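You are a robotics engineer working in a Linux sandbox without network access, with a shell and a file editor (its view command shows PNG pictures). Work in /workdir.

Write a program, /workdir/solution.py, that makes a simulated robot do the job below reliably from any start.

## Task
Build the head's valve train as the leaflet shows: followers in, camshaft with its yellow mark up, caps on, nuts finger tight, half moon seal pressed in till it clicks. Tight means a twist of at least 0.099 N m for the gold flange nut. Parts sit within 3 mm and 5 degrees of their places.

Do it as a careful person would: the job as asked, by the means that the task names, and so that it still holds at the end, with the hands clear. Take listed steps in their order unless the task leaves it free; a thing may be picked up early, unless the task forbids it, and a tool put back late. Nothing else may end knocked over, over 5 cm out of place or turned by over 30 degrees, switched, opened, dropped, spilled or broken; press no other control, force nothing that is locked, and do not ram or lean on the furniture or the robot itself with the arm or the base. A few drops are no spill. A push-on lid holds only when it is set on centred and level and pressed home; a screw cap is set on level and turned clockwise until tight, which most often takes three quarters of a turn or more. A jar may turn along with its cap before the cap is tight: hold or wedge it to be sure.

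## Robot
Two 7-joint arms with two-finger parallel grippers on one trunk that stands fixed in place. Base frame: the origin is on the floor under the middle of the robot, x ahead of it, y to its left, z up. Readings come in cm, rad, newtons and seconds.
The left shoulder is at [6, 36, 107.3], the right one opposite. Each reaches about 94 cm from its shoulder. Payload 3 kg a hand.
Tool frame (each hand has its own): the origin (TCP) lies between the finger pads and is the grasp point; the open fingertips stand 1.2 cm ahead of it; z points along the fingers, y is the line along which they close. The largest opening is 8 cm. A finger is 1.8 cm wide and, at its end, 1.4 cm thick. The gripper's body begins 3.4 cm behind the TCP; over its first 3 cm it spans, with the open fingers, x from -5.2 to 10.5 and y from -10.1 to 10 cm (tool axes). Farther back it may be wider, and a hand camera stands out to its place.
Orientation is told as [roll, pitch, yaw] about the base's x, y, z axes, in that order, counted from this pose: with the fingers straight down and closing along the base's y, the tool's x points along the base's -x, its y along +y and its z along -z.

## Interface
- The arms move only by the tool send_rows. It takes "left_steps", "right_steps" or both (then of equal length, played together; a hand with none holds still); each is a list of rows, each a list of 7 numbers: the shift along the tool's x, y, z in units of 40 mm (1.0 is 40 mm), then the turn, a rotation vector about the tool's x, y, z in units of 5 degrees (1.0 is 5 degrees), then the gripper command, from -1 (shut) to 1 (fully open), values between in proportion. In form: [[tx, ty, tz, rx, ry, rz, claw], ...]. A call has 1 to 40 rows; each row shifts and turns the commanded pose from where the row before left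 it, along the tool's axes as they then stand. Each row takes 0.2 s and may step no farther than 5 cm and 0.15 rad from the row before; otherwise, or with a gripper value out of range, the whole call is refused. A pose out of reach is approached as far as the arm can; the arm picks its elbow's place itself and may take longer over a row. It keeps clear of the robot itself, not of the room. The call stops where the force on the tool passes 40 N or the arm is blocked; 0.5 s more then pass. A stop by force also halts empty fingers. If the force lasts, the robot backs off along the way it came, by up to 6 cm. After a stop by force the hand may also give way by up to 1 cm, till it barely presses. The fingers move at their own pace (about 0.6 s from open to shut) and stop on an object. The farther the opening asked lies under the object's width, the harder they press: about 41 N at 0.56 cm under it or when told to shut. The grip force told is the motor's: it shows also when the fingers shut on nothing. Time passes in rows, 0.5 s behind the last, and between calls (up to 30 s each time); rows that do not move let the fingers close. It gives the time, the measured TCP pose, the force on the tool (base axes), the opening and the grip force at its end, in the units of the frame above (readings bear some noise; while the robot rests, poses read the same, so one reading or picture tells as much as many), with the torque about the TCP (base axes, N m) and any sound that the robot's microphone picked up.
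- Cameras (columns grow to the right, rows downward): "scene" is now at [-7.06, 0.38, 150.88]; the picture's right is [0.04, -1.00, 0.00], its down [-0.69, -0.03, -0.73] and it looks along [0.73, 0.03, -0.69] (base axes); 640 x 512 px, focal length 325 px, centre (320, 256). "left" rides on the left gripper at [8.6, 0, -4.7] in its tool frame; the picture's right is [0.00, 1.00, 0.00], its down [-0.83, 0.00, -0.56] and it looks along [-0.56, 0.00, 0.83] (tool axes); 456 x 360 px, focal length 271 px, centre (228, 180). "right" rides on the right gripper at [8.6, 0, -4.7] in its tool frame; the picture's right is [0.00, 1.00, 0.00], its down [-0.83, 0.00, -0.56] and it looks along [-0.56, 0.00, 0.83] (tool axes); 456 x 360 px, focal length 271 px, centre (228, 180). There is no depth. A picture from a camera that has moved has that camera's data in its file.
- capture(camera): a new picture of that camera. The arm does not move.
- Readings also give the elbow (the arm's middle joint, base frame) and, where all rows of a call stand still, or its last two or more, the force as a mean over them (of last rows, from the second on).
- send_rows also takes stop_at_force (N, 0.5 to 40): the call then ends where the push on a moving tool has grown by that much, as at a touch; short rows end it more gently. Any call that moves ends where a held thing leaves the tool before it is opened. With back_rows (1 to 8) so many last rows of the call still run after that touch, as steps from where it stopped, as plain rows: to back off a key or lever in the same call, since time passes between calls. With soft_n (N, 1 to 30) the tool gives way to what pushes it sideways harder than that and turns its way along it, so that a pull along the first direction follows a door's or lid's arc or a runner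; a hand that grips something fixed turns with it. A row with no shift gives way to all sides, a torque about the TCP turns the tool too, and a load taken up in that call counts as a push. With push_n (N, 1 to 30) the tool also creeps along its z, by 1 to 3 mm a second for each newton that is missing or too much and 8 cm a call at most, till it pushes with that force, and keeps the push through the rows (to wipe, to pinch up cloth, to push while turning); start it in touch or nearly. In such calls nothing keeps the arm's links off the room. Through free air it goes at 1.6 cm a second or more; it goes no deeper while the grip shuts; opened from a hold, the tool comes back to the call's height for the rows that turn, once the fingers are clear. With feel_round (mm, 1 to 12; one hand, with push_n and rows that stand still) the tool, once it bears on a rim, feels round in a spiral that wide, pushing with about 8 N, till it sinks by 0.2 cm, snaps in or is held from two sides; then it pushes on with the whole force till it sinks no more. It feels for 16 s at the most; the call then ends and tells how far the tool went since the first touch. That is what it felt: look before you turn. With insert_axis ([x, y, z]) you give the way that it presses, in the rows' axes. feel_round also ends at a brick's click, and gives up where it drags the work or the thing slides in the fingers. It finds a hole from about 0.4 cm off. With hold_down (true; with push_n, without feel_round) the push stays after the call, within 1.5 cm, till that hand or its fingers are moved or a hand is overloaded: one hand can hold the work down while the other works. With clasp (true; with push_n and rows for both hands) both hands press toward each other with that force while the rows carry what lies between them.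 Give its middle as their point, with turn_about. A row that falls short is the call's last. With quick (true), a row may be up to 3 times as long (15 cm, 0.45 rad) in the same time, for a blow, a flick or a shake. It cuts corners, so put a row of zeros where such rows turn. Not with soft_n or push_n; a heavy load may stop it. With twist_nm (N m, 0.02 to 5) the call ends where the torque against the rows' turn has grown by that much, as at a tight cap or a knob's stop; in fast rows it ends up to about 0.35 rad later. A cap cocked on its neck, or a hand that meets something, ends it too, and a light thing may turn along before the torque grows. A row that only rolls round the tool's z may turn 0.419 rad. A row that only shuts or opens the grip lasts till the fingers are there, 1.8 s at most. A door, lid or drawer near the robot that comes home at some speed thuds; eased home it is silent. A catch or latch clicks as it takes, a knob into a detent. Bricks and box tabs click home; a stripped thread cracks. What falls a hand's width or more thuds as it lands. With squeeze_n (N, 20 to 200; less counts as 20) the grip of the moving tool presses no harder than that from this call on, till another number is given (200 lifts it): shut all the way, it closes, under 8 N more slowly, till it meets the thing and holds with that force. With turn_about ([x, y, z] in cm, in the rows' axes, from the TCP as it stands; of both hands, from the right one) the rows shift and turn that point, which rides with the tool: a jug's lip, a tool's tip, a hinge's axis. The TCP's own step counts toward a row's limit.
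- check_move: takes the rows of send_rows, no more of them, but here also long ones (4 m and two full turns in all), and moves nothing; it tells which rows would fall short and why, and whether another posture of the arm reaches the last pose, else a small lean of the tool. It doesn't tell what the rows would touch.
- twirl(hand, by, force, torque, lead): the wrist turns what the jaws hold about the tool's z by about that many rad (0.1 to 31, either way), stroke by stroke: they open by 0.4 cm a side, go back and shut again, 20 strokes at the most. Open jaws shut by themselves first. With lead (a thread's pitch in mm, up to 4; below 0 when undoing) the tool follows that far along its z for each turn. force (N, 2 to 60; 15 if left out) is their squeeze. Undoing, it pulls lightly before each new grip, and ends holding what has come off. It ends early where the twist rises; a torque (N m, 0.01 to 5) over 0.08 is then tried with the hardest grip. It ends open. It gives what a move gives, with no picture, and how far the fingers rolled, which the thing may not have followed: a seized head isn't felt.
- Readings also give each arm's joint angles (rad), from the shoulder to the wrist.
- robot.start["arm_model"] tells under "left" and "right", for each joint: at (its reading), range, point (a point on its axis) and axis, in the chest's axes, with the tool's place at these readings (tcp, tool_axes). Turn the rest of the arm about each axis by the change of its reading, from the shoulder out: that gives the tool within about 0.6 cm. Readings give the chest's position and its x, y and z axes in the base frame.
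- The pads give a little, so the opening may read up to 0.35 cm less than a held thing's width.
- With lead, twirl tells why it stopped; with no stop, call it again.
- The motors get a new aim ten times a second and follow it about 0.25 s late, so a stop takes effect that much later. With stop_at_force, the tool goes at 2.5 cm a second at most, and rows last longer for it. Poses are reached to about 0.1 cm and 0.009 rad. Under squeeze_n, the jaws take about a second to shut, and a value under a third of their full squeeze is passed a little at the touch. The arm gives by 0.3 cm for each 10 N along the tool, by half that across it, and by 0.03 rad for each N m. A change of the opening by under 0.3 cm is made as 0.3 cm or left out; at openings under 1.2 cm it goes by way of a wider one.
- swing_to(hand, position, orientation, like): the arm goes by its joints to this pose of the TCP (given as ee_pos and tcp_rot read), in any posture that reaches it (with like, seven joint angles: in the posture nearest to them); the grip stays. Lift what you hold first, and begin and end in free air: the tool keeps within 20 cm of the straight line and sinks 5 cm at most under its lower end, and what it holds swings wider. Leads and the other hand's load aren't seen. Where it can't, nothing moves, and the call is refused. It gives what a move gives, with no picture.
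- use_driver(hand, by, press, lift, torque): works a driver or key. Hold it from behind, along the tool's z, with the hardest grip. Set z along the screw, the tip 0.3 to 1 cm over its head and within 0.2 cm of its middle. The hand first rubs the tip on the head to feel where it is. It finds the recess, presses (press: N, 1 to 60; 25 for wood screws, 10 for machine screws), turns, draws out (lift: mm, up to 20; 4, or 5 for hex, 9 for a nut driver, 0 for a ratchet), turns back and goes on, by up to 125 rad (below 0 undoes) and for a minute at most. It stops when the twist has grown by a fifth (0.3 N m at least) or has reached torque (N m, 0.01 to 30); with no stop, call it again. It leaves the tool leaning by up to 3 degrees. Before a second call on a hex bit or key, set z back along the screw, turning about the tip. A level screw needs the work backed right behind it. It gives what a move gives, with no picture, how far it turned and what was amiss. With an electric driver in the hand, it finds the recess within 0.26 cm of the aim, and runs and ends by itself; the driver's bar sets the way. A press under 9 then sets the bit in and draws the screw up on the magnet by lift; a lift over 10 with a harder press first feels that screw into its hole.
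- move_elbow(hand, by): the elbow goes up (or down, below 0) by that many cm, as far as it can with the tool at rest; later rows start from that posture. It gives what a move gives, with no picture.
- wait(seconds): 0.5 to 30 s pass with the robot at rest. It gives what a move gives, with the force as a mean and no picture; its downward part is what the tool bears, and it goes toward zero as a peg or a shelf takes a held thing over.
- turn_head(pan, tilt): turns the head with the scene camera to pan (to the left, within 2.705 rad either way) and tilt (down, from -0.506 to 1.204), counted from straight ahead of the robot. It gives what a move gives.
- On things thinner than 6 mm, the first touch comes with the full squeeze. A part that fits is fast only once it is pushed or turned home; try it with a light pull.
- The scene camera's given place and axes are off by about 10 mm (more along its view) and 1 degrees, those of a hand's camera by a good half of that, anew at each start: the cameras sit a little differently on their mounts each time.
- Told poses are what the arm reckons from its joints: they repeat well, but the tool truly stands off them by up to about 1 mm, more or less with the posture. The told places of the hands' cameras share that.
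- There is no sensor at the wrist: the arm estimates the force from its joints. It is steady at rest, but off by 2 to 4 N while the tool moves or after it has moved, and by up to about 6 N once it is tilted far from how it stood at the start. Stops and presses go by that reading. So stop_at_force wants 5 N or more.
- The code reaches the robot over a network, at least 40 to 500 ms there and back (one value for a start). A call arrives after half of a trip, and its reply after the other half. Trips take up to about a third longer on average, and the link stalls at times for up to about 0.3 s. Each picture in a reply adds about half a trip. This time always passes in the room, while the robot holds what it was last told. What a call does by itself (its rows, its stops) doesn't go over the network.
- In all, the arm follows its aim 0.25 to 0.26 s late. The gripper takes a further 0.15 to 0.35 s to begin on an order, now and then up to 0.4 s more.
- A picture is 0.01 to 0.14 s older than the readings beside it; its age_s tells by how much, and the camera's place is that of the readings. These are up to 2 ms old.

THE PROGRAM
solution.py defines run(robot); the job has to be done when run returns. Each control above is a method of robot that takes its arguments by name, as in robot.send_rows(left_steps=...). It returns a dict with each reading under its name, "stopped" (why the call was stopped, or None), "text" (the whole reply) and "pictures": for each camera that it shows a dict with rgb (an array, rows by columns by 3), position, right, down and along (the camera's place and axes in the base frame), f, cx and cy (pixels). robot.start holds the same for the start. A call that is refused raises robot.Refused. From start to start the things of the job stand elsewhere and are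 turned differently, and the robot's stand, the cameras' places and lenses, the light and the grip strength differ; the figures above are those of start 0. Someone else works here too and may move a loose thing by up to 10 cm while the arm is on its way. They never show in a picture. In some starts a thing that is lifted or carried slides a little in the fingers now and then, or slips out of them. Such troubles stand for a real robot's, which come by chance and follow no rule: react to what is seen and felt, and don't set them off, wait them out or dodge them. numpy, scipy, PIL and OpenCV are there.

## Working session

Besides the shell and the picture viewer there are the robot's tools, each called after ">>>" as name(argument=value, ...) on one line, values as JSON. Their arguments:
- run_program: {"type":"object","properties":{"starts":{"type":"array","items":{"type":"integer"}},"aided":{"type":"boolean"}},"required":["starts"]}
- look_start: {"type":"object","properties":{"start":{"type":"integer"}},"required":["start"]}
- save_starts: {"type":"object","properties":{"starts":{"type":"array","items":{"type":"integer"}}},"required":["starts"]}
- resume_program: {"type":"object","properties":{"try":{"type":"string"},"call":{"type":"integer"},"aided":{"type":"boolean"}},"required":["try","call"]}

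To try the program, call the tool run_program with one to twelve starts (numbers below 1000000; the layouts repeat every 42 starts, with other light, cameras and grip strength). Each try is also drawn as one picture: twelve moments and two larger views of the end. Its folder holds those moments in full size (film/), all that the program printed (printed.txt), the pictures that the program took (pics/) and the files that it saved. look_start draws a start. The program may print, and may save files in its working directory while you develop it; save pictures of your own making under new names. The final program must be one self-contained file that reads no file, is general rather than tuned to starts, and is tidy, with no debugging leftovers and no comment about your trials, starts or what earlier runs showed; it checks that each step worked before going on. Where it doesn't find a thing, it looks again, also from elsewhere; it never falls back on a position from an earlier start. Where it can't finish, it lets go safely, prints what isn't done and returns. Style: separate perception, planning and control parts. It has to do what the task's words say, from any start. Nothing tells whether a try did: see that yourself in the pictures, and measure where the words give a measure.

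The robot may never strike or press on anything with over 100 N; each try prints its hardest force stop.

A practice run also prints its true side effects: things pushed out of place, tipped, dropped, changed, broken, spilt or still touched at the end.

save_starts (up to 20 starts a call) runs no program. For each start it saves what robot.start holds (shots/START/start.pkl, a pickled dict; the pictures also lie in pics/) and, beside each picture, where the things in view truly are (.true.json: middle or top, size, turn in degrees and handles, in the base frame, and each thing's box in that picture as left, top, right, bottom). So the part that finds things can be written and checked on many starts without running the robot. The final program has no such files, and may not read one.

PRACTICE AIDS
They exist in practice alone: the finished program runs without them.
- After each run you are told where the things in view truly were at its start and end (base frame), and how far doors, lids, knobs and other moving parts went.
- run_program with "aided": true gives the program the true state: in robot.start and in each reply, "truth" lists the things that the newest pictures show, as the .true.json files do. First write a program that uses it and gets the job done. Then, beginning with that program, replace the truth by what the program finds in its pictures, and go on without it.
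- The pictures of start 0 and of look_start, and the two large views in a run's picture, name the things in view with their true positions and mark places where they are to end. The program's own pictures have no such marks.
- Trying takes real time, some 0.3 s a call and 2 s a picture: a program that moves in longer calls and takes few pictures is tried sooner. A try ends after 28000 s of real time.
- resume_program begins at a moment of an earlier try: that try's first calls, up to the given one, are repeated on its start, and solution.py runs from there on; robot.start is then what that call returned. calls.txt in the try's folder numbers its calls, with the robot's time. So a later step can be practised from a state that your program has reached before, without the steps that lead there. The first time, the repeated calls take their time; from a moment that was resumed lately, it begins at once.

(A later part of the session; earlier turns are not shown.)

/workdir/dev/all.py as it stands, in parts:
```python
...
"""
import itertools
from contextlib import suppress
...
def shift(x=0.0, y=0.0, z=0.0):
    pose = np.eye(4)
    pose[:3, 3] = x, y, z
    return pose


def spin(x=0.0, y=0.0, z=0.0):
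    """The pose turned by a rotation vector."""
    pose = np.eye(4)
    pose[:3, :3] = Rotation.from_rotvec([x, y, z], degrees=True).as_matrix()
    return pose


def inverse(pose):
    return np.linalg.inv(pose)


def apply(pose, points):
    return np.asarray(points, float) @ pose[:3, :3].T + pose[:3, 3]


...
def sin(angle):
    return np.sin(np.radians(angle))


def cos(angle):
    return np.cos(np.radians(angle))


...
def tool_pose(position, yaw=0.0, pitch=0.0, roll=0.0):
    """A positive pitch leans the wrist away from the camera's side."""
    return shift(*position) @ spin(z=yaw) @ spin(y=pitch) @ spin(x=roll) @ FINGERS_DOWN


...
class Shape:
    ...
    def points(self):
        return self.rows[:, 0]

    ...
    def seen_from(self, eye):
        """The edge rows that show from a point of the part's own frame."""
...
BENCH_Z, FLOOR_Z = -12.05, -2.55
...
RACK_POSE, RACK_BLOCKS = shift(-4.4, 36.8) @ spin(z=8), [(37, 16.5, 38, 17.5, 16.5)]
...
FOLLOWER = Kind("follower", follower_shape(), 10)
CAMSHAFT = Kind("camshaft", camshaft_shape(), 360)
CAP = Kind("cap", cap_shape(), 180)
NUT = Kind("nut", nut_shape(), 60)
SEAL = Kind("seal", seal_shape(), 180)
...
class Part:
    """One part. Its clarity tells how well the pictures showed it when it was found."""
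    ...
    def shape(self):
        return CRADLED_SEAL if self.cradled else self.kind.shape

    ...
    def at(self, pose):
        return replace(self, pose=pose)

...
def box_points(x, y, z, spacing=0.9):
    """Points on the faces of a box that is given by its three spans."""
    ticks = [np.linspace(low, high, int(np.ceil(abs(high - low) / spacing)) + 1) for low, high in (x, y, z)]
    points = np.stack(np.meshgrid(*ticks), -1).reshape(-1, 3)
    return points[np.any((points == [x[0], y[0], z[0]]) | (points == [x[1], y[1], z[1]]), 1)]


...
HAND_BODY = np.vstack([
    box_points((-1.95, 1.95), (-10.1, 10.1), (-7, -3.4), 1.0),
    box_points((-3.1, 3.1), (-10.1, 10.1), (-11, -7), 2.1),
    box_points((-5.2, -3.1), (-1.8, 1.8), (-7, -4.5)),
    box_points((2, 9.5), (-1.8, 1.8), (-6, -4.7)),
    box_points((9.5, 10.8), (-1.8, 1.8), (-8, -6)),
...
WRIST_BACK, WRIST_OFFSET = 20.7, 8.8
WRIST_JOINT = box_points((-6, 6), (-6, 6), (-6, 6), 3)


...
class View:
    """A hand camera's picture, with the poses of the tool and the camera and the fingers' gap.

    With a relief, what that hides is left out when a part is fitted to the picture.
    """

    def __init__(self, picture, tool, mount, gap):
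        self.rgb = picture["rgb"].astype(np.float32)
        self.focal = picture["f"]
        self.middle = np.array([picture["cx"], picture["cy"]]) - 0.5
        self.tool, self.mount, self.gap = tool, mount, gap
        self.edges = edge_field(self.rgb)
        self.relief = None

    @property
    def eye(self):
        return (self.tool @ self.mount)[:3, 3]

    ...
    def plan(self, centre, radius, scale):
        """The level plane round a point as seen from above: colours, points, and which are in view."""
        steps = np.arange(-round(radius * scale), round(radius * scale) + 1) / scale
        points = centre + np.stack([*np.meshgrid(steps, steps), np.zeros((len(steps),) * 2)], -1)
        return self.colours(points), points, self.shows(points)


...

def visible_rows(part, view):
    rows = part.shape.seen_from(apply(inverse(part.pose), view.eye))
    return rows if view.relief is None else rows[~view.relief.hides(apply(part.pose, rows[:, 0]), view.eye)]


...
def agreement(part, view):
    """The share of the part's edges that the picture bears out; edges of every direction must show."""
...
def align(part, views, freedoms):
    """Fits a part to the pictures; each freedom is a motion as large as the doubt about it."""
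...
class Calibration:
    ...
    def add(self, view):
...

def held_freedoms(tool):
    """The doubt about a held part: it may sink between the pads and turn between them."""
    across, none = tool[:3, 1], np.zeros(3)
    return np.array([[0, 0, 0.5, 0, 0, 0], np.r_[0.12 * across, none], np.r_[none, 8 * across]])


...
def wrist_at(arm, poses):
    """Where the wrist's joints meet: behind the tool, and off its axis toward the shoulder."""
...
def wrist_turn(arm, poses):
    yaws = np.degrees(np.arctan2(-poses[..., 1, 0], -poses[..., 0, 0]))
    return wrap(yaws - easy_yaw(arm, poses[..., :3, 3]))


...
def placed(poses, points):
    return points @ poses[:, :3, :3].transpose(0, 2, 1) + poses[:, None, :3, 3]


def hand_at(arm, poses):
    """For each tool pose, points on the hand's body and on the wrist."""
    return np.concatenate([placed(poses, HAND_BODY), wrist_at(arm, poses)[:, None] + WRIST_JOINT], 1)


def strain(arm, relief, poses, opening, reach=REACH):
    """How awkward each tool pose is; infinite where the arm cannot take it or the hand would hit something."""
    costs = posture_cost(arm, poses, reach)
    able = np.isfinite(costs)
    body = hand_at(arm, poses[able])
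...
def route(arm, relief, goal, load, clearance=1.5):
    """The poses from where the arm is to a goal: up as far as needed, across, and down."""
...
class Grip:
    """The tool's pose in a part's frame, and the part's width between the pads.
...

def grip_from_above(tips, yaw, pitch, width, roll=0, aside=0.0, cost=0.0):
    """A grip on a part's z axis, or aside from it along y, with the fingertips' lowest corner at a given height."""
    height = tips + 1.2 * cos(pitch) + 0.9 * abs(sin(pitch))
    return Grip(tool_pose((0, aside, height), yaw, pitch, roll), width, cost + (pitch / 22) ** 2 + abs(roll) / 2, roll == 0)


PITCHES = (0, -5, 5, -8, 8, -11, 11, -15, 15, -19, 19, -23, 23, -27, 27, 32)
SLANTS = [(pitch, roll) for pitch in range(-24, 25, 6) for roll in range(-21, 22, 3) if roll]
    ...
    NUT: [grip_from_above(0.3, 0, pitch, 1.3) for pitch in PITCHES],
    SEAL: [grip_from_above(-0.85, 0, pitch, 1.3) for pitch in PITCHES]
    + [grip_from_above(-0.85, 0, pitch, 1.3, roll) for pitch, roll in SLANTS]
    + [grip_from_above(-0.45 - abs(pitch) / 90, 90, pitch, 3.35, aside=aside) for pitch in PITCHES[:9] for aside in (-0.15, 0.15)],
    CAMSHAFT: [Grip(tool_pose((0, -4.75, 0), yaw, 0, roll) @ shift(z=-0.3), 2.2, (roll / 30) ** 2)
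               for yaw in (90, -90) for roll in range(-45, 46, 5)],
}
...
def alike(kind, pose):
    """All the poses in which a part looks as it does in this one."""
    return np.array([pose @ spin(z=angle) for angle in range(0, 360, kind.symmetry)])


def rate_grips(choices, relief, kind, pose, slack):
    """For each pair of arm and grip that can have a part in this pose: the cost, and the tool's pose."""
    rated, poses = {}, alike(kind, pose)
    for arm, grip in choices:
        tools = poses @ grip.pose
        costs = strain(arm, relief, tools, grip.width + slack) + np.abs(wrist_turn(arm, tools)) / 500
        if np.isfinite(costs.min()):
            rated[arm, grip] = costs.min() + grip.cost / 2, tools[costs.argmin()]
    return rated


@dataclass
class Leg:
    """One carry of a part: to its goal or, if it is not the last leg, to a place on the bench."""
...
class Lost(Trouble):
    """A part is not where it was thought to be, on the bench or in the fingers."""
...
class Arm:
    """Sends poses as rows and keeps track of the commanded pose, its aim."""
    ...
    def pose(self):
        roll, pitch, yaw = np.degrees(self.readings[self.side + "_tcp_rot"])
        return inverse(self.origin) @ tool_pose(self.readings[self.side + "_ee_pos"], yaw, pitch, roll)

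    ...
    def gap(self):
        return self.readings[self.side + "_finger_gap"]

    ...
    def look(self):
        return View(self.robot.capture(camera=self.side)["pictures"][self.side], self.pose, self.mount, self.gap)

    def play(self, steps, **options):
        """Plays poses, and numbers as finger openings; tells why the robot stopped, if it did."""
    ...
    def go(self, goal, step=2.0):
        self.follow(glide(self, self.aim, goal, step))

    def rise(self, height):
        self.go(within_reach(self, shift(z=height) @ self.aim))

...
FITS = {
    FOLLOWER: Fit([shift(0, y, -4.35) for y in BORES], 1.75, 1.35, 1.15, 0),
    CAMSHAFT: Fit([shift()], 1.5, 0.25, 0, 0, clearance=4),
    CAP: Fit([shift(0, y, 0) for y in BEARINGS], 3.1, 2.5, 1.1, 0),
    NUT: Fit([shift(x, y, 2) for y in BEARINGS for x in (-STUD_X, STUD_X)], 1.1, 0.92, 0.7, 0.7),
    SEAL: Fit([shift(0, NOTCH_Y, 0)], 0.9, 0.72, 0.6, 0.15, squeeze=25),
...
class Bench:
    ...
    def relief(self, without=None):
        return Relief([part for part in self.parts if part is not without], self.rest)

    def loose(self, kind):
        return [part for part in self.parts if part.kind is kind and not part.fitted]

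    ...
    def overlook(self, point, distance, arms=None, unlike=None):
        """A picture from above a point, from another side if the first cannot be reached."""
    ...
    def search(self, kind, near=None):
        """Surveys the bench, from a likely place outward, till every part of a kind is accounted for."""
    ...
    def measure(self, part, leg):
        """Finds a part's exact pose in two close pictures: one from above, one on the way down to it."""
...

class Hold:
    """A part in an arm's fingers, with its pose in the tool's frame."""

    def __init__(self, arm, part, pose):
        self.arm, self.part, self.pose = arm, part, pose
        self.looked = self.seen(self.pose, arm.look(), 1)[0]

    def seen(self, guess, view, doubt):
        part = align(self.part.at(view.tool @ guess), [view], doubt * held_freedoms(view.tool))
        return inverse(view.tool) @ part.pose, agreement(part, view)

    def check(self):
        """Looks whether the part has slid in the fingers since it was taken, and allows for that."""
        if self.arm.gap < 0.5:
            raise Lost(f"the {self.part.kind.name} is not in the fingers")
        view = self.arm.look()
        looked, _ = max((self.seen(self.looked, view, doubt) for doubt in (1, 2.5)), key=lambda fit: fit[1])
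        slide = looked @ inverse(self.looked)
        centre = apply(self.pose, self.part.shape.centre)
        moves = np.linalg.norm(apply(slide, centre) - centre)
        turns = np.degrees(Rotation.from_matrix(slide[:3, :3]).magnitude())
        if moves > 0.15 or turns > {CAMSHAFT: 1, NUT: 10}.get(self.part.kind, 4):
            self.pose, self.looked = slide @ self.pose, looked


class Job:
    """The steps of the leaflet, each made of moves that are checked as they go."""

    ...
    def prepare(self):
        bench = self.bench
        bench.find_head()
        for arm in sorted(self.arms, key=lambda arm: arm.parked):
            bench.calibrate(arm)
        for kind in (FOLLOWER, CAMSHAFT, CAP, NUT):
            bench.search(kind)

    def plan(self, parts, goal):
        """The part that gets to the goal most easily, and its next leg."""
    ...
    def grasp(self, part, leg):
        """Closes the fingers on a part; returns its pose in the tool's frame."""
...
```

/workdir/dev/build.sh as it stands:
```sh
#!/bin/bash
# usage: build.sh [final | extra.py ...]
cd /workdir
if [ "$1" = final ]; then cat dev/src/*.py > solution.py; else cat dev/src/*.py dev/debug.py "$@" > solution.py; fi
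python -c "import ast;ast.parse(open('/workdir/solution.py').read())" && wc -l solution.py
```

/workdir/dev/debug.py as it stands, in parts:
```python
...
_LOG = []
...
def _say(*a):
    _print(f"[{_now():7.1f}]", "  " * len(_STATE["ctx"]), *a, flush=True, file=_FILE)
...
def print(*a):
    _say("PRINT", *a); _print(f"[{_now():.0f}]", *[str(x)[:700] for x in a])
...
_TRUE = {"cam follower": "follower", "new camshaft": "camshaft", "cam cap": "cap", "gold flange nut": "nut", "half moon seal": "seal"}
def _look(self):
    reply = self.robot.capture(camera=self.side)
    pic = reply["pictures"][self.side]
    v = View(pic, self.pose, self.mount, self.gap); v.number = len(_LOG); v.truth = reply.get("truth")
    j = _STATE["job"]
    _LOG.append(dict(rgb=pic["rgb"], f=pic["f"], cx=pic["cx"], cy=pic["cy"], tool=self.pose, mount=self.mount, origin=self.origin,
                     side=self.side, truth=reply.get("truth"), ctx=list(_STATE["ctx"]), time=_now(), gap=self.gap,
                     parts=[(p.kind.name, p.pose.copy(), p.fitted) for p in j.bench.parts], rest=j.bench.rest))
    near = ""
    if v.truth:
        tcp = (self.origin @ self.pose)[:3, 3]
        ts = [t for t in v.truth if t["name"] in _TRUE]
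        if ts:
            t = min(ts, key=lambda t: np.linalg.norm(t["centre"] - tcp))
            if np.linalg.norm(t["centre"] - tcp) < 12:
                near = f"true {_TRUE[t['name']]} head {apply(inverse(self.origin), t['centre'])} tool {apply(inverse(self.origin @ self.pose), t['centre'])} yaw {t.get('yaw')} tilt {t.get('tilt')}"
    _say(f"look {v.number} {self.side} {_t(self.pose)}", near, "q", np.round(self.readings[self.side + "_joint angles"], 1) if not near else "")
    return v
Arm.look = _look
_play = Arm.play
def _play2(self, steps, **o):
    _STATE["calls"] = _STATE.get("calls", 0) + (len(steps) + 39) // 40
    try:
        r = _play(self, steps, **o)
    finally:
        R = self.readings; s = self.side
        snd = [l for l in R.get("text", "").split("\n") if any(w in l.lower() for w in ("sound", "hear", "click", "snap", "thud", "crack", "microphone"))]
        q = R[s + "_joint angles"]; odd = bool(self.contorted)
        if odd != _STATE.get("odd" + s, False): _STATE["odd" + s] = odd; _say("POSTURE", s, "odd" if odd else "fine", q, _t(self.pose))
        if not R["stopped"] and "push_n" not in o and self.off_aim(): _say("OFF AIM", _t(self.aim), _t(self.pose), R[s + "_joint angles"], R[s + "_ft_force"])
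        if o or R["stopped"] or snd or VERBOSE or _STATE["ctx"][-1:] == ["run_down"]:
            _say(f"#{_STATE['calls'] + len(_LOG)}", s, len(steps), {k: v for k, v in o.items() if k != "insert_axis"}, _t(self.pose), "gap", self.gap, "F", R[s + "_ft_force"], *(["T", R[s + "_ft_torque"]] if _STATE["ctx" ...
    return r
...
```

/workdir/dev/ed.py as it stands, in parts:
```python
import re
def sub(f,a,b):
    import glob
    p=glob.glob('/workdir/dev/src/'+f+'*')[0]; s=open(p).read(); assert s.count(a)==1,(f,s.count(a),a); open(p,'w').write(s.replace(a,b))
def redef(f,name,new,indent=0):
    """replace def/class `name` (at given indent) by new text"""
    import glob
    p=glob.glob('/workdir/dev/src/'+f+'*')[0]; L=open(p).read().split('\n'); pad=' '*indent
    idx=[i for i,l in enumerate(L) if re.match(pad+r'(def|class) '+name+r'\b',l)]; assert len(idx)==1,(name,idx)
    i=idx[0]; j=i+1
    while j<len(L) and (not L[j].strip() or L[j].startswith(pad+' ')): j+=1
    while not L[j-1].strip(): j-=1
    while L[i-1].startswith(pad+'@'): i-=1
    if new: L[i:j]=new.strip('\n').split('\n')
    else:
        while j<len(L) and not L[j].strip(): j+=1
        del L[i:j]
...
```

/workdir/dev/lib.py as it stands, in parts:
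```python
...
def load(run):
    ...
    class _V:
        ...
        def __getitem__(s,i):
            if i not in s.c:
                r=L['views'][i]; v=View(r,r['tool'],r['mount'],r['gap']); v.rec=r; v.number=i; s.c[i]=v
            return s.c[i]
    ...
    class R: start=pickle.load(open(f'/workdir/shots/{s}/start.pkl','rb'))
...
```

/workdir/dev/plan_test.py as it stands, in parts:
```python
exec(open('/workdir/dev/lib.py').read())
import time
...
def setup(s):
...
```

```bash
cd /workdir; cat > /tmp/e.py <<'E'
exec(open('/workdir/dev/ed.py').read())
sub('a_','WRIST_JOINT = box_points((-6, 6), (-6, 6), (-6, 6), 3)' if False else 'import itertools','import itertools')
sub('b_','''WRIST_JOINT = box_points((-6, 6), (-6, 6), (-6, 6), 3)
''','''
# The forearm's end round the wrist, with x away from the shoulder and z up: it bulges to the left.
FOREARM_END = box_points((-14, 6), (-6, 14), (-6, 6), 3.4)
''')
redef('e_','hand_at','''
def hand_at(arm, poses):
    """For each tool pose, points on the hand's body and on the forearm's end."""
    wrists = wrist_at(arm, poses)
    ahead = (wrists - arm.shoulder) * [1, 1, 0]
    ahead /= np.linalg.norm(ahead, axis=1, keepdims=True)
    axes = np.stack([ahead, np.cross([0, 0, 1], ahead), 0 * ahead + [0, 0, 1]], 1)
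    return np.concatenate([placed(poses, HAND_BODY), wrists[:, None] + FOREARM_END @ axes], 1)
''')
redef('e_','rate_grips','''
def rate_grips(choices, relief, kind, pose, slack):
    """For each pair of arm and grip that can have a part in this pose: the cost, and the tool's pose."""
    rated, poses = {}, alike(kind, pose)
    for (arm, width), group in itertools.groupby(choices, lambda choice: (choice[0], choice[1].width)):
        grips = [grip for _, grip in group]
        tools = poses @ np.array([grip.pose for grip in grips])[:, None]
        costs = strain(arm, relief, tools.reshape(-1, 4, 4), width + slack).reshape(len(grips), -1)
        for grip, options, ratings in zip(grips, tools, costs + np.abs(wrist_turn(arm, tools)) / 500):
            if np.isfinite(ratings.min()):
                rated[arm, grip] = ratings.min() + grip.cost / 2, options[ratings.argmin()]
    return rated
''')
redef('e_','grip_from_above','''
def grip_from_above(tips, yaw, pitch, width, roll=0, twist=0, aside=0.0, cost=0.0):
    """A grip on a part's z axis, or aside from it along y, with the fingertips' lowest corner at a given height."""
    height = tips + 1.2 * cos(pitch) + 0.9 * abs(sin(pitch))
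    slant = np.hypot(roll, twist)
    return Grip(tool_pose((0, aside, height), yaw + twist, pitch, roll), width, cost + (pitch / 22) ** 2 + slant / 2, slant == 0)
''')
sub('e_','''    SEAL: [grip_from_above(-0.85, 0, pitch, 1.3) for pitch in PITCHES]
    + [grip_from_above(-0.85, 0, pitch, 1.3, roll) for pitch, roll in SLANTS]
    + [grip_from_above(-0.45 - abs(pitch) / 90, 90, pitch, 3.35, aside=aside) for pitch in PITCHES[:9] for aside in (-0.15, 0.15)],
''','''    SEAL: [grip_from_above(-0.85, 0, pitch, 1.3) for pitch in PITCHES]
    + [grip_from_above(-0.85, 0, pitch, 1.3, roll, twist) for pitch, roll in SLANTS for twist in (0, -6, 6, -14, 14, -22, 22)]
    + [grip_from_above(-0.45 - abs(pitch) / 90, 90, pitch, 3.35, aside=aside) for pitch in PITCHES[:9] for aside in (-0.15, 0.15)]
    + [grip_from_above(-0.45 - abs(pitch) / 150, 90, pitch, 3.35, roll, cost=2) for pitch, roll in SLANTS if abs(roll) < 7],
''')
redef('d_','held_freedoms','''
def held_freedoms(tool, sink, turn):
    """The doubt about a held part: it may sink between the pads and turn between them."""
    across, none = tool[:3, 1], np.zeros(3)
    return np.array([[0, 0, sink, 0, 0, 0], np.r_[0.15 * across, none], np.r_[none, turn * across]])
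''')
redef('g_','Hold','''
class Hold:
    """A part in an arm's fingers, with its pose in the tool's frame."""

    def __init__(self, arm, part, pose):
        self.arm, self.part, self.pose = arm, part, pose
        self.sway = 8 if part.kind is CAMSHAFT else 1
        self.looked, _ = self.seen(pose, arm.look(), 0.4, self.sway)

    def seen(self, guess, view, sink, turn):
        part = align(self.part.at(view.tool @ guess), [view], held_freedoms(view.tool, sink, turn))
        return inverse(view.tool) @ part.pose, agreement(part, view)

    def check(self):
        """Looks whether the part has slid in the fingers, and allows for that; a long slide has to show clearly."""
        if self.arm.gap < 0.5:
            raise Lost(f"the {self.part.kind.name} is not in the fingers")
        view = self.arm.look()
        fits = [self.seen(self.looked, view, *doubt) for doubt in ((0.5, self.sway), (1.4, self.sway), (1.4, 20))]
        looked, _ = fits[np.argmax(np.multiply([score for _, score in fits], (1, 0.85, 0.7)))]
        slide = looked @ inverse(self.looked)
        centre = apply(self.pose, self.part.shape.centre)
        moves = np.linalg.norm(apply(slide, centre) - centre)
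        turns = np.degrees(Rotation.from_matrix(slide[:3, :3]).magnitude())
        if moves > 0.15 or turns > (1 if self.part.kind is CAMSHAFT else 4):
            self.pose, self.looked = slide @ self.pose, looked
''')
sub('c_','''    """A hand camera's picture, with the poses of the tool and the camera and the fingers' gap.

    With a relief, what that hides is left out when a part is fitted to the picture.
    """
''','''    """A hand camera's picture, with the poses of the tool and the camera and the fingers' gap."""
''')
sub('c_','''        self.relief = None
''','')
redef('c_','visible_rows','''
def visible_rows(part, view):
    return part.shape.seen_from(apply(inverse(part.pose), view.eye))
''')
# debug: pictures as separate files, forearm monitor
p='/workdir/dev/debug.py'; s=open(p).read()
s=s.replace('_LOG.append(dict(rgb=pic["rgb"], f=','cv2.imwrite(f"v{len(_LOG)}.png", np.ascontiguousarray(pic["rgb"][..., ::-1]))\n    _LOG.append(dict(f=')
s=s.replace('''_play = Arm.play
''','''def _link5(self):
    m = self.robot.start["arm_model"][self.side]; J = m["joints"] if isinstance(m, dict) and "joints" in m else m
    q = self.readings[self.side + "_joint angles"]; T = np.eye(4)
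    for j, a in list(zip(J, q))[:5]:
        p = np.array(j["point"], float); T = T @ shift(*p) @ spin(*np.degrees(a - j["at"]) * np.array(j["axis"])) @ shift(*-p)
    w = apply(T, J[5]["point"]); ax = T[:3, :3] @ np.array(J[5]["axis"]) * np.sign(J[5]["axis"][1])
    C = inverse(self.origin) @ shift(*self.readings["chest position"])
    return apply(C, w), C[:3, :3] @ ax
def _rack(self):
    w, ax = _link5(self)
    pts = apply(inverse(RACK_POSE), [w + k * ax for k in (0, 4, 8)])
    d = np.linalg.norm(np.maximum(np.c_[-1 - pts[:, 0], -1 - pts[:, 1], pts[:, 2] - 16.5], 0), axis=1).min() - 5.5
    if d < 3 and not np.allclose(self.origin, np.eye(4)): _say("RACK", self.side, f"{d:.1f}", "wrist", w, "model", wrist_at(self, self.pose), "left", ax)
_play = Arm.play
''')
s=s.replace('''        q = R[s + "_joint angles"]; odd''','''        _rack(self)
        q = R[s + "_joint angles"]; odd''')
open(p,'w').write(s)
p='/workdir/dev/lib.py'; s=open(p).read()
s=s.replace("r=L['views'][i]; v=View(r,","r=dict(L['views'][i])\n                if 'rgb' not in r: r['rgb']=cv2.imread(f'{d}/v{i}.png')[...,::-1]\n                v=View(r,")
open(p,'w').write(s)
E
python /tmp/e.py; python - <<'E'
import pickle
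S=pickle.load(open('/workdir/shots/16/start.pkl','rb')); print(S['arm_model']['right'])
E
```

```text
{'at': [-0.55275, -0.49724, -0.00576, 2.47819, -0.00314, 1.15925, -0.55606], 'range': [[-2.86234, 2.86234], [-1.72788, 1.72788], [-2.86234, 2.86234], [0.10472, 3.03687], [-2.86234, 2.86234], [-0.57596, 3.12414], [-3.64774, 2.07694]], 'point': [[6.0, -36.0, 0.0], [6.0, -36.0, 0.0], [-6.83, -28.09, 27.77], [-0.68, -31.93, 31.71], [32.0, -52.3, 23.96], [32.0, -52.3, 23.96], [39.48, -56.96, 13.27]], 'axis': [[0.0, 0.0, 1.0], [0.5251, 0.8511, 0.0], [-0.4059, 0.2504, 0.8789], [0.5294, 0.8484, 0.0028], [0.7786, -0.4846, -0.3988], [0.5284, 0.849, 0.0], [0.0011, -0.0008, -1.0]], 'slides': [False, False, False, False, False, False, False], 'tcp': [39.49, -56.97, 3.27], 'tool_axes': [[-1.0, 0.0005, -0.0011], [0.0005, 1.0, -0.0008], [0.0011, -0.0008, -1.0]]}
```

```bash
cd /workdir; python - <<'E'
p='/workdir/dev/debug.py'; s=open(p).read()
s=s.replace('''J = m["joints"] if isinstance(m, dict) and "joints" in m else m''','''J = [dict(point=p, axis=a, at=t) for p, a, t in zip(m["point"], m["axis"], m["at"])]''')
open(p,'w').write(s)
E
cat > dev/x_drop.py <<'E'

def _build(self):
    b = self.bench; self.prepare(); b.search(SEAL)
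    rng = np.random.default_rng(int(abs(self.arms[0].origin[0, 3]) * 1e4) % 9973)
    seen = {}
    def note(v, arm):
        for t in v.truth or []:
            if t["name"] in _TRUE: yield _TRUE[t["name"]], apply(inverse(arm.origin), t["centre"]), t
    for kind in [FOLLOWER] * 6 + [NUT] * 4 + [CAP] * 3 + [SEAL]:
        try:
            fit = FITS[kind]; seat = fit.seats[rng.integers(len(fit.seats))]; goal = shift(z=fit.let_go) @ seat
            if not b.loose(kind): continue
            part, leg = self.plan(b.loose(kind), goal)
            try: b.measure(part, leg)
            except Lost: b.parts.remove(part); continue
            _, leg = self.plan([part], goal); arm = leg.arm
            held = self.grasp(part, leg); part.cradled = False
            arm.go(shift(z=1.6) @ arm.aim, 0.6)
            way = route(arm, b.relief(part), shift(z=1.6) @ leg.leave, apply(held, part.shape.points[::3]))
            k = int(rng.uniform(0.15, 1.0) * len(way)); start = part.centre
            arm.play(way[:max(1, k - 1)]) if k > 38 else None
            arm.opening = 0.0
            rows = way[max(1, k - 1) if k > 38 else 0:k]
            arm.play(rows + [arm.gap + 0.9] + [way[min(k, len(way) - 1)]] * 3)
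            at = arm.pose[:3, 3]; b.parts.remove(part); arm.rise(4)
            others = [p.centre for p in b.loose(kind)] + seen.get(kind.name, [])
            v = b.overlook(np.r_[at[:2], BENCH_Z + 0.6 if np.any(np.abs(at[:2]) > [7, 16]) else FLOOR_Z], 27); arm = min(self.arms, key=lambda a: a.parked)
            new = lambda l: [(c, t) for n, c, t in l if n == kind.name and all(np.linalg.norm(c - o) > 1.6 for o in others)]
            found = new(note(v, arm))
            if not found:
                class _S: truth = self.arms[0].robot.capture(camera="scene").get("truth")
                found = new(note(_S, arm))
            if not found: _say("DROP", kind.name, "from", start, "at", at, "-> unseen"); continue
            c, t = min(found, key=lambda f: np.linalg.norm(f[0] - at)); seen.setdefault(kind.name, []).append(c)
            n0 = v.number
            _say("DROP", kind.name, "from", start, "at", at, "->", c, "yaw", t.get("yaw"), "tilt", t.get("tilt"), "views", n0)
            b.parts.append(Part(kind, shift(*c - kind.shape.centre + [0, 0, 0.3]), fitted=True))
            if c[2] > -14 and (t.get("tilt", 0) > 8 or c[2] > -8):
                v1 = b.overlook(c, 15); b.overlook(c, 15, unlike=v1.eye)
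        except Trouble as e:
            print("trouble", e)
Job.build = _build
E
dev/build.sh dev/x_drop.py; timeout 500 python dev/plan_test.py 16 26 20 14 3 10
```

```text
1911 solution.py
16 fol r0.7 r1.3 r3.4d1.3 r3.5d1.3 r8.5~(6.2 21.9|-68 -12 9)(-15.0 26.8|120 -12 9)> r1.0 r8.3> r0.6 | cam r17.8 | cap r0.2 r0.3 r0.4 | nut r0.2[r0/240] r0.2[r0/240] r0.3[r0/240] r0.3[r0/240] r0.5[r0/240] r0.8[r0/240] | sea r0.7[r(-0.0 15.9|0 -0 0)]
26 fol r2.6d1.3 l1.7> r1.1 l2.7> r2.5d1.3 l5.2d1.7 l5.0> l3.1d1.3 l4.1 | cam l6.3 | cap r0.5 r2.4 XX | nut r0.2[r0/240] r1.0[r-20/60] l0.6[l0/240] l2.7[l-10/120] r0.0[r0/240] r0.3[r-10/120] | sea r17.1~(9.0 -23.0|-14 -12 21)(-15.9 -18.5|46 -12 21)> l0.3[l(-0.0 15.9|0 -0 0)]
20 fol r0.6 r1.5 r3.3> r0.9 r6.3~(-1.6 20.5|-52 -24 3)(-15.8 29.8|110 -24 3)> r0.5 XX XX | cam r8.2 | cap r0.2 r0.2 r0.8 | nut r0.0[r0/240] r0.1[r0/240] r0.1[r0/240] r0.3[r0/240] r0.1[r0/240] r0.8[r0/240] | sea r11.6~(9.3 -24.9|-16 -18 9)(-19.2 24.8|166 -18 9)> r0.3[r(-0.0 15.9|0 -0 0)]
14 fol r1.0 l0.8> r0.5 l2.7> r1.1 l5.6> r1.0 l13.6~(4.4 25.3|-103 24 15)(-18.5 29.8|-60 24 15)> r2.3d1.3 XX | cam r1.0 | cap r0.2 r0.5 r0.2 | nut r0.1[r0/240] r0.3[r0/240] r0.2[r0/240] r1.0[r-15/60] r0.1[r0/240] r0.3[r0/240] | sea r8.5~(7.7 -25.9|5 -12 9)(-16.5 23.5|96 -12 9)> l0.8[l(-0.0 15.9|0 -0 0)]
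3 fol r1.1 l1.9> r1.2 l2.7> r2.5d1.3 l5.9d1.7 l3.7> l2.5d1.3 l3.1> l0.6 | cam r1.5 | cap r0.5 r2.4 r0.2 | nut r0.2[r0/240] r1.0[r-20/60] r1.1[l0/240] l2.2[l-10/120] r0.1[r0/240] r0.4[r-10/120] | sea r7.9~(7.1 -24.3|91 -18 -6)(-15.4 4.5|-30 -18 -6)> l0.1[l(-0.0 15.9|0 -0 0)]
10 fol l0.7> r0.6 l1.6> r1.2 l3.3> r2.4d1.3 l6.7> l5.2d1.7 l6.0> l2.6d1.3 l10.5~(3.6 22.9|-95 12 15)(-8.9 28.0|-50 12 15)> l0.8 | cam r1.0 | cap r0.5 r2.4 r0.2 | nut r0.2[r0/240] r1.0[r-20/60] r1.2[l0/240] r3.7[l-10/120] r0.0[r0/240] r0.3[r-10/120] | sea r3.5~(7.8 -27.1|180 12 -3)(-18.9 2.5|30 12 -3)> l0.1[l(-0.0 15.9|0 -0 0)]
```

```bash
cd /workdir; cat > /tmp/t.py <<'E'
exec(open('/workdir/dev/plan_test.py').read().split("if __name__")[0])
import re
R=inverse(RACK_POSE)
def dist(arm,T):
    w=wrist_at(arm,T); a=(w-arm.shoulder)*[1,1,0]; a/=np.linalg.norm(a); l=np.cross([0,0,1],a)
    pts=apply(R,[w+k*l-j*a for k in (0,4,7.5) for j in (0,5,10)])
    return w,np.linalg.norm(np.maximum(np.c_[-1-pts[:,0],-1-pts[:,1],pts[:,2]-16.5],0),axis=1).min()-5.5
for f in sorted(glob.glob('/workdir/runs/02[5-9]*/log.txt')):
    s=int(f.split('start')[1].split('/')[0]); job=None; seen=set()
    for l in open(f):
        m=re.search(r'#\d+ (left|right) \d+ \{.*?\} \((\S+) (\S+) (\S+) \| (\S+) (\S+) (\S+)\)',l)
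        if m and float(m[3])>15 and ('squeeze' in l or 'blocked' in l or 'limit' in l):
            if job is None: job,o=setup(s)
            arm=job.arms[m[1]=='right']; v=[float(x) for x in m.groups()[1:]]
            w,d=dist(arm,tool_pose(v[:3],*v[3:]))
            if d<2.5 and (round(v[0]),round(v[1])) not in seen: seen.add((round(v[0]),round(v[1]))); print(f.split('/')[-2],m[1],v,w.round(1),round(d,1),'BLOCK' if 'blocked' in l or 'limit' in l else '')
E
python /tmp/t.py
```

```text
025_start0 left [-2.27, 27.45, -8.18, 43.9, -10.9, 0.0] [-13.6  26.6  11.2] 1.8 
025_start14 left [-7.14, 27.92, -8.33, -73.0, -0.0, -0.3] [-15.5  30.4  12.4] 2.3 
025_start14 left [-1.41, 26.58, -8.2, -130.1, 8.3, -0.2] [-11.6  27.2  11.9] -1.3 
025_start14 left [-2.78, 20.4, -8.26, -82.9, -7.7, 0.1] [-11.5  25.8  11.7] -0.7 
025_start5 left [-3.52, 22.29, -8.17, -52.9, -8.0, -0.0] [-13.9  25.9  11.4] 2.2 
025_start5 left [-4.09, 28.65, -8.3, 59.9, -5.0, 0.1] [-13.6  28.5  12.1] 1.7 
026_start0 left [-2.87, 21.26, -7.99, -82.9, -10.6, 0.5] [-12.2  26.2  11.9] 0.6 
026_start0 left [-2.34, 27.42, -8.09, 57.3, -4.9, -0.0] [-12.   27.4  12.2] 0.1 
026_start14 left [-7.25, 28.04, -8.11, -72.8, 4.8, 0.3] [-15.2  29.   12.9] 2.1 
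026_start14 left [-2.82, 20.52, -8.04, -75.8, -19.0, 0.2] [-13.1  28.7  10.2] 0.1 
026_start14 left [-1.41, 26.63, -8.05, -125.6, 8.0, -0.1] [-11.4  27.2  12.1] -1.4 
026_start14 left [4.49, 25.17, -8.16, -43.2, -7.9, 0.1] [-6.1 29.2 11.3] -5.5 
026_start16 right [5.06, 27.9, -8.05, 86.9, 5.0, -0.1] [-2.8 25.9 12.9] -2.5 
026_start16 right [-0.85, 26.67, -7.91, 97.1, 7.8, 0.3] [-8.9 25.4 13.1] 2.4 
026_start16 right [6.32, 21.98, -8.03, -65.5, -7.9, -0.3] [-2.9 21.3 12.5] 1.9 
026_start5 left [-3.21, 22.41, -8.09, -55.6, -8.1, -0.1] [-13.5  26.1  11.6] 1.7 
026_start5 left [-4.1, 28.66, -8.16, 57.2, -5.1, -0.1] [-13.8  28.5  12.1] 1.9 
027_start0 left [-2.28, 27.36, -8.08, -55.6, 0.1, -0.0] [-11.   28.5  12.6] -0.9 
027_start0 left [-2.93, 21.39, -7.78, -82.8, -11.1, 0.0] [-12.1  26.5  12.1] 0.4 
027_start14 left [-7.15, 28.18, -7.61, -72.6, 4.8, 0.1] [-15.1  29.1  13.4] 1.9 
027_start14 left [-1.32, 26.8, -7.67, -122.8, 15.1, -0.1] [-12.3  25.6  11.9] -0.0 
027_start14 left [-2.81, 20.78, -7.89, -62.8, -8.1, -0.1] [-12.5  26.   11.7] -0.1 
027_start14 left [4.39, 25.36, -7.9, -43.0, -7.9, -0.1] [-6.2 29.4 11.6] -5.5 
027_start3 left [-1.95, 26.66, -7.95, -52.9, 0.2, -0.1] [-10.6  27.9  12.8] -1.2 
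027_start3 left [-2.26, 20.54, -7.78, -93.1, -19.0, 0.1] [-10.7  27.9  11.7] -1.1 
028_start14 left [-1.48, 26.63, -7.92, -122.4, 15.1, 0.3] [-12.6  25.5  11.6] 0.2 
028_start14 left [-2.88, 20.6, -8.03, -92.8, -8.1, 0.1] [-11.2  26.1  12.1] -1.2 
028_start14 left [4.36, 25.32, -8.02, -43.2, -8.0, 0.1] [-6.3 29.3 11.4] -5.5 
028_start14 left [2.96, 19.3, -8.24, -85.8, -24.1, 9.0] [-9.4 28.3  8.3] -3.5 
028_start16 right [5.11, 27.89, -7.96, 87.1, 5.0, -0.0] [-2.7 25.9 13. ] -2.5 
028_start16 right [6.27, 21.83, -7.85, 116.8, 14.9, -0.1] [-4.1 22.8 12.1] 0.7 
028_start16 left [-5.5, 19.42, -7.91, -92.7, -22.9, -0.2] [-12.4  32.    9.4] -3.6 
028_start20 left [-1.32, 26.71, -7.87, -122.8, 14.6, 0.0] [-11.8  26.6  12. ] -1.5 
028_start20 left [-1.61, 20.58, -7.89, -62.8, -11.0, 0.1] [-11.4  27.5  11.1] -2.2 
028_start20 left [4.61, 26.44, -8.13, -132.9, 23.7, 9.1] [-10.4  27.6   8.6] -3.1 
028_start20 left [4.33, 20.26, -8.01, -82.7, -18.0, 21.1] [-11.1  28.1   6.3] -2.7 
028_start3 left [-2.34, 20.02, -7.85, -75.6, -14.9, -0.3] [-12.3  26.1  11.4] 0.6 
028_start3 left [-2.03, 26.24, -7.95, -52.8, -0.1, -0.2] [-10.7  27.6  12.8] -1.1 
028_start5 left [-3.66, 22.47, -8.02, -52.5, -8.0, -0.1] [-14.   26.1  11.6] 2.3 
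028_start5 left [-4.36, 28.56, -8.0, 56.9, -5.0, -0.0] [-14.   28.5  12.3] 2.1 
028_start6 left [-2.31, 26.82, -7.9, -132.7, 7.7, -0.2] [-12.4  27.6  12.2] -0.5 
028_start6 left [-1.76, 20.61, -7.98, -82.8, -8.0, 0.1] [-10.6  26.   12. ] -1.6 
028_start6 left [3.64, 27.24, -7.86, -133.0, 15.0, -0.1] [-8.1 26.5 11.3] -3.4 
028_start6 left [4.18, 21.24, -7.85, -62.6, -19.0, -0.1] [-7.4 28.7 10. ] -5.4 
028_start6 left [1.67, 21.0, -7.54, -62.6, -14.9, -0.1] [-9.2 27.7 11. ] -3.5 
028_start7 left [-3.16, 27.59, -7.92, -52.7, 11.2, -0.2] [-9.4 24.8 13.5] -0.3 
028_start7 left [-2.74, 21.46, -7.88, -83.1, -11.1, 0.0] [-12.   25.3  12.2] 1.7 
029_start14 left [-7.21, 28.05, -8.82, -73.1, 4.9, 0.0] [-15.1  29.   12.2] 2.0 
029_start14 left [-1.36, 26.64, -8.83, -52.8, 0.1, 0.1] [-9.8 29.  11.9] -3.1 
029_start14 left [-2.81, 20.64, -8.74, -82.9, -8.0, 0.0] [-11.6  26.1  11.3] -0.8 
029_start14 left [4.43, 25.32, -8.84, -42.9, -8.0, 0.2] [-6.2 29.3 10.6] -5.5 
029_start14 left [3.0, 19.33, -8.47, -82.9, -24.1, 9.0] [-9.7 28.1  7.9] -3.2 
029_start16 right [5.04, 27.98, -1.02, 97.4, 5.0, 0.4] [-3.  26.  19.9] -1.0 BLOCK
029_start16 right [4.88, 27.07, -0.81, 96.9, 4.7, -0.5] [-3.5 25.1 20. ] -0.2 BLOCK
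029_start20 left [-1.28, 26.67, -8.72, -132.9, 8.1, 0.0] [-11.2  28.4  11.4] -2.7 
029_start20 left [-1.6, 20.52, -8.7, -62.8, -10.8, 0.0] [-11.4  27.4  10.4] -2.2 
029_start20 left [4.67, 26.49, -8.34, -132.9, 18.0, 12.0] [-10.   29.2   8.5] -3.8 
029_start20 left [4.44, 20.16, -8.26, -82.6, -24.2, 17.4] [-10.4  29.3   5.9] -3.4 
029_start26 left [-1.14, 27.01, -8.44, 57.2, -0.1, -0.1] [-9.9 28.2 12.2] -1.9 
029_start26 left [-1.25, 20.91, -8.66, -92.8, -15.3, 0.1] [-9.8 27.2 11.2] -2.0 
029_start28 left [-5.2, 26.48, -8.75, -62.5, -0.0, 0.1] [-13.7  29.   11.9] 0.6 
029_start28 left [0.82, 26.84, -8.71, -123.1, 10.9, 0.0] [-9.6 26.6 11.2] -2.7 
029_start28 left [1.18, 20.57, -8.73, -72.7, -11.1, 0.1] [-8.5 26.6 10.7] -3.3 
029_start28 left [-4.79, 20.19, -8.62, -72.9, -14.8, -0.1] [-14.8  27.4  10.2] 1.7 
029_start28 left [0.02, 16.09, 5.86, -90.2, -32.7, 0.6] [-8.7 28.9 22.2] 0.3 
029_start3 left [-1.84, 26.56, -8.45, -52.9, 0.0, -0.2] [-10.5  27.9  12.3] -1.3 
029_start3 left [-2.08, 20.41, -8.65, -62.7, -14.8, -0.3] [-13.1  26.   10.1] 1.4 
029_start6 left [-2.22, 26.78, -8.71, 54.2, -4.8, 0.0] [-11.6  28.1  11.7] -1.3 
029_start6 left [-1.74, 20.63, -8.68, -83.0, -8.0, -0.1] [-10.5  26.   11.3] -1.7 
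029_start6 left [3.74, 27.3, -8.6, -135.8, 15.1, -0.4] [-8.2 26.6 10.5] -3.5 
029_start6 left [4.31, 21.18, -8.27, -72.9, -18.9, -0.1] [-6.2 29.  10. ] -5.5 
029_start6 left [-0.08, 15.85, 5.55, -89.9, -27.4, -0.2] [-8.5 27.4 22.9] 1.1 
```

```bash
cd /workdir; cat > /tmp/e.py <<'E'
exec(open('/workdir/dev/ed.py').read())
sub('b_',"with x away from the shoulder and z up: it bulges to the left.","with x away from the shoulder and y toward the other arm.")
sub('e_',"np.cross([0, 0, 1], ahead), 0 * ahead","np.cross(ahead, [0, 0, arm.sign]), 0 * ahead")
p='/workdir/dev/debug.py'; s=open(p).read()
s=s.replace('* np.sign(J[5]["axis"][1])','* np.sign(J[5]["axis"][1]) * -self.sign'); open(p,'w').write(s)
E
python /tmp/e.py; python - <<'E'
import pickle
S=pickle.load(open('/workdir/shots/0/start.pkl','rb'))
for s in ('left','right'): print(S['arm_model'][s]['axis'])
E
dev/build.sh dev/x_drop.py; (timeout 550 python dev/plan_test.py 16 26 20 14 3 10 > /tmp/a.txt &  timeout 550 python dev/plan_test.py 6 17 2 41 8 12 > /tmp/b.txt; wait); cat /tmp/a.txt /tmp/b.txt | sed 's/| nut.*| sea/| sea/'
```

```text
[[0.0, 0.0, -1.0], [0.2201, 0.9755, 0.0], [-0.3202, 0.0723, -0.9446], [0.3198, 0.9468, -0.036], [-0.8444, 0.3021, 0.4425], [0.3368, 0.9416, 0.0], [0.0001, 0.0, 1.0]]
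[[0.0, 0.0, 1.0], [-0.0913, 0.9958, 0.0], [-0.4225, -0.0387, 0.9055], [-0.17, 0.9847, -0.0372], [0.828, 0.1223, -0.5472], [-0.1461, 0.9893, 0.0], [0.0004, 0.0, -1.0]]
1911 solution.py
16 fol r0.7 r1.3 r3.4d1.3 r3.5d1.3 l3.5> r1.0 r8.2~(6.2 21.9|-68 -12 9)(-17.5 28.5|120 -12 9)> r0.6 | cam r17.8 | cap r0.2 r0.3 r0.4 | sea r0.7[r(-0.0 15.9|0 -0 0)]
26 fol r2.6d1.3 l1.7> r1.1 l2.6> r2.5d1.3 l5.2d1.7 l3.5d1.3 l0.8 | cam l6.3 | cap r0.5 r2.4 XX | sea r17.1~(9.0 -23.0|-14 -12 21)(-15.9 -18.5|46 -12 21)> l0.3[l(-0.0 15.9|0 -0 0)]
20 fol r0.6 r1.5 l2.0> r0.9 l1.8> r0.5 l10.6~(4.6 26.5|-132 18 12)(-14.8 28.2|-70 18 12)> r1.1 l15.3d1.1~(4.4 20.3|-82 -24 18)(-18.0 22.8|-150 -24 18)> r1.2 | cam r8.2 | cap r0.2 r0.2 r0.8 | sea r11.6~(9.3 -24.9|-16 -18 9)(-19.2 24.8|166 -18 9)> r0.3[r(-0.0 15.9|0 -0 0)]
14 fol r1.0 l0.6> r0.5 l1.9> r1.1 l2.0> r1.0 l3.9> r2.3d1.3 l9.8~(3.0 19.3|-83 -24 9)(-17.2 21.2|-130 -24 9)> l1.6 | cam r1.0 | cap r0.2 r0.5 r0.2 | sea r8.4~(7.7 -25.9|5 -12 9)(-16.5 23.5|96 -12 9)> l0.7[l(-0.0 15.9|0 -0 0)]
3 fol r1.1 l1.9> r1.2 l2.6> r2.5d1.3 l5.9d1.7 l3.3d1.3 l1.5 | cam r1.5 | cap r0.5 r2.4 r0.2 | sea r7.9~(7.1 -24.3|91 -18 -6)(-15.4 4.5|-30 -18 -6)> l0.1[l(-0.0 15.9|0 -0 0)]
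10 fol l0.7> r0.6 l1.3> r1.2 l2.7> r2.5d1.3 l5.1d1.7 l3.5d1.3 l1.0 | cam r1.0 | cap r0.5 r2.4 r0.2 | sea r3.5~(7.8 -27.1|180 12 -3)(-18.9 2.5|30 12 -3)> l0.1[l(-0.0 15.9|0 -0 0)]
6 fol r1.5 r1.7 l1.5> r1.1 l2.0> r1.0 l3.7> r2.3d1.3 l3.7d1.3 | cam r1.4 | cap r0.2 r0.5 r0.2 | sea r11.5~(8.4 -25.1|2 -18 15)(-19.0 26.0|90 -18 15)> l0.7[l(-0.0 15.9|0 -0 0)]
17 fol l0.7> r0.6 l1.5> r1.1 l2.7> r2.4d1.3 l5.3d1.7 l3.5d1.3 l0.8 | cam r1.8 | cap r0.5 r2.4 r0.2 | sea r5.4~(5.5 -25.9|93 -12 -3)(-19.2 18.0|120 -12 -3)> l0.1[l(-0.0 15.9|0 -0 0)]
2 fol l0.7> r0.6 l1.3> r1.2 l2.7> r2.4d1.3 l5.1d1.7 l2.8d1.3 l0.8 | cam r1.1 | cap r0.5 r2.4 r0.2 | sea r3.6~(8.4 -26.8|-178 18 -3)(-18.7 5.3|30 18 -3)> l0.1[l(-0.0 15.9|0 -0 0)]
41 fol r0.7 r1.1 l1.2> r1.1 l1.4> r1.0 l3.0> r2.5d1.3 l2.3 | cam r1.8 | cap r0.2 r0.5 r0.2 | sea r4.8~(5.8 -26.4|88 -6 -3)(-19.2 21.8|60 -6 -3)> l0.6[l(-0.0 15.9|0 -0 0)]
8 fol r1.6 l1.1> r1.1 l2.4> r2.4d1.3 l5.9d1.7 l3.5d1.3 l1.4 | cam l2.9 | cap r0.5 r2.4 r1.0 | sea r15.5~(8.8 -24.2|170 12 -18)(-17.1 -1.9|46 12 -18)> l0.2[l(-0.0 15.9|0 -0 0)]
12 fol r0.6 l1.6> r1.6 l2.5> r2.4d1.3 l5.2d1.7 l2.6d1.3 l0.7 | cam l3.3 | cap r0.5 r2.3 r1.7 | sea r14.9~(10.7 -25.1|171 18 -15)(-17.3 4.8|106 18 -15)> l0.3[l(-0.0 15.9|0 -0 0)]
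```

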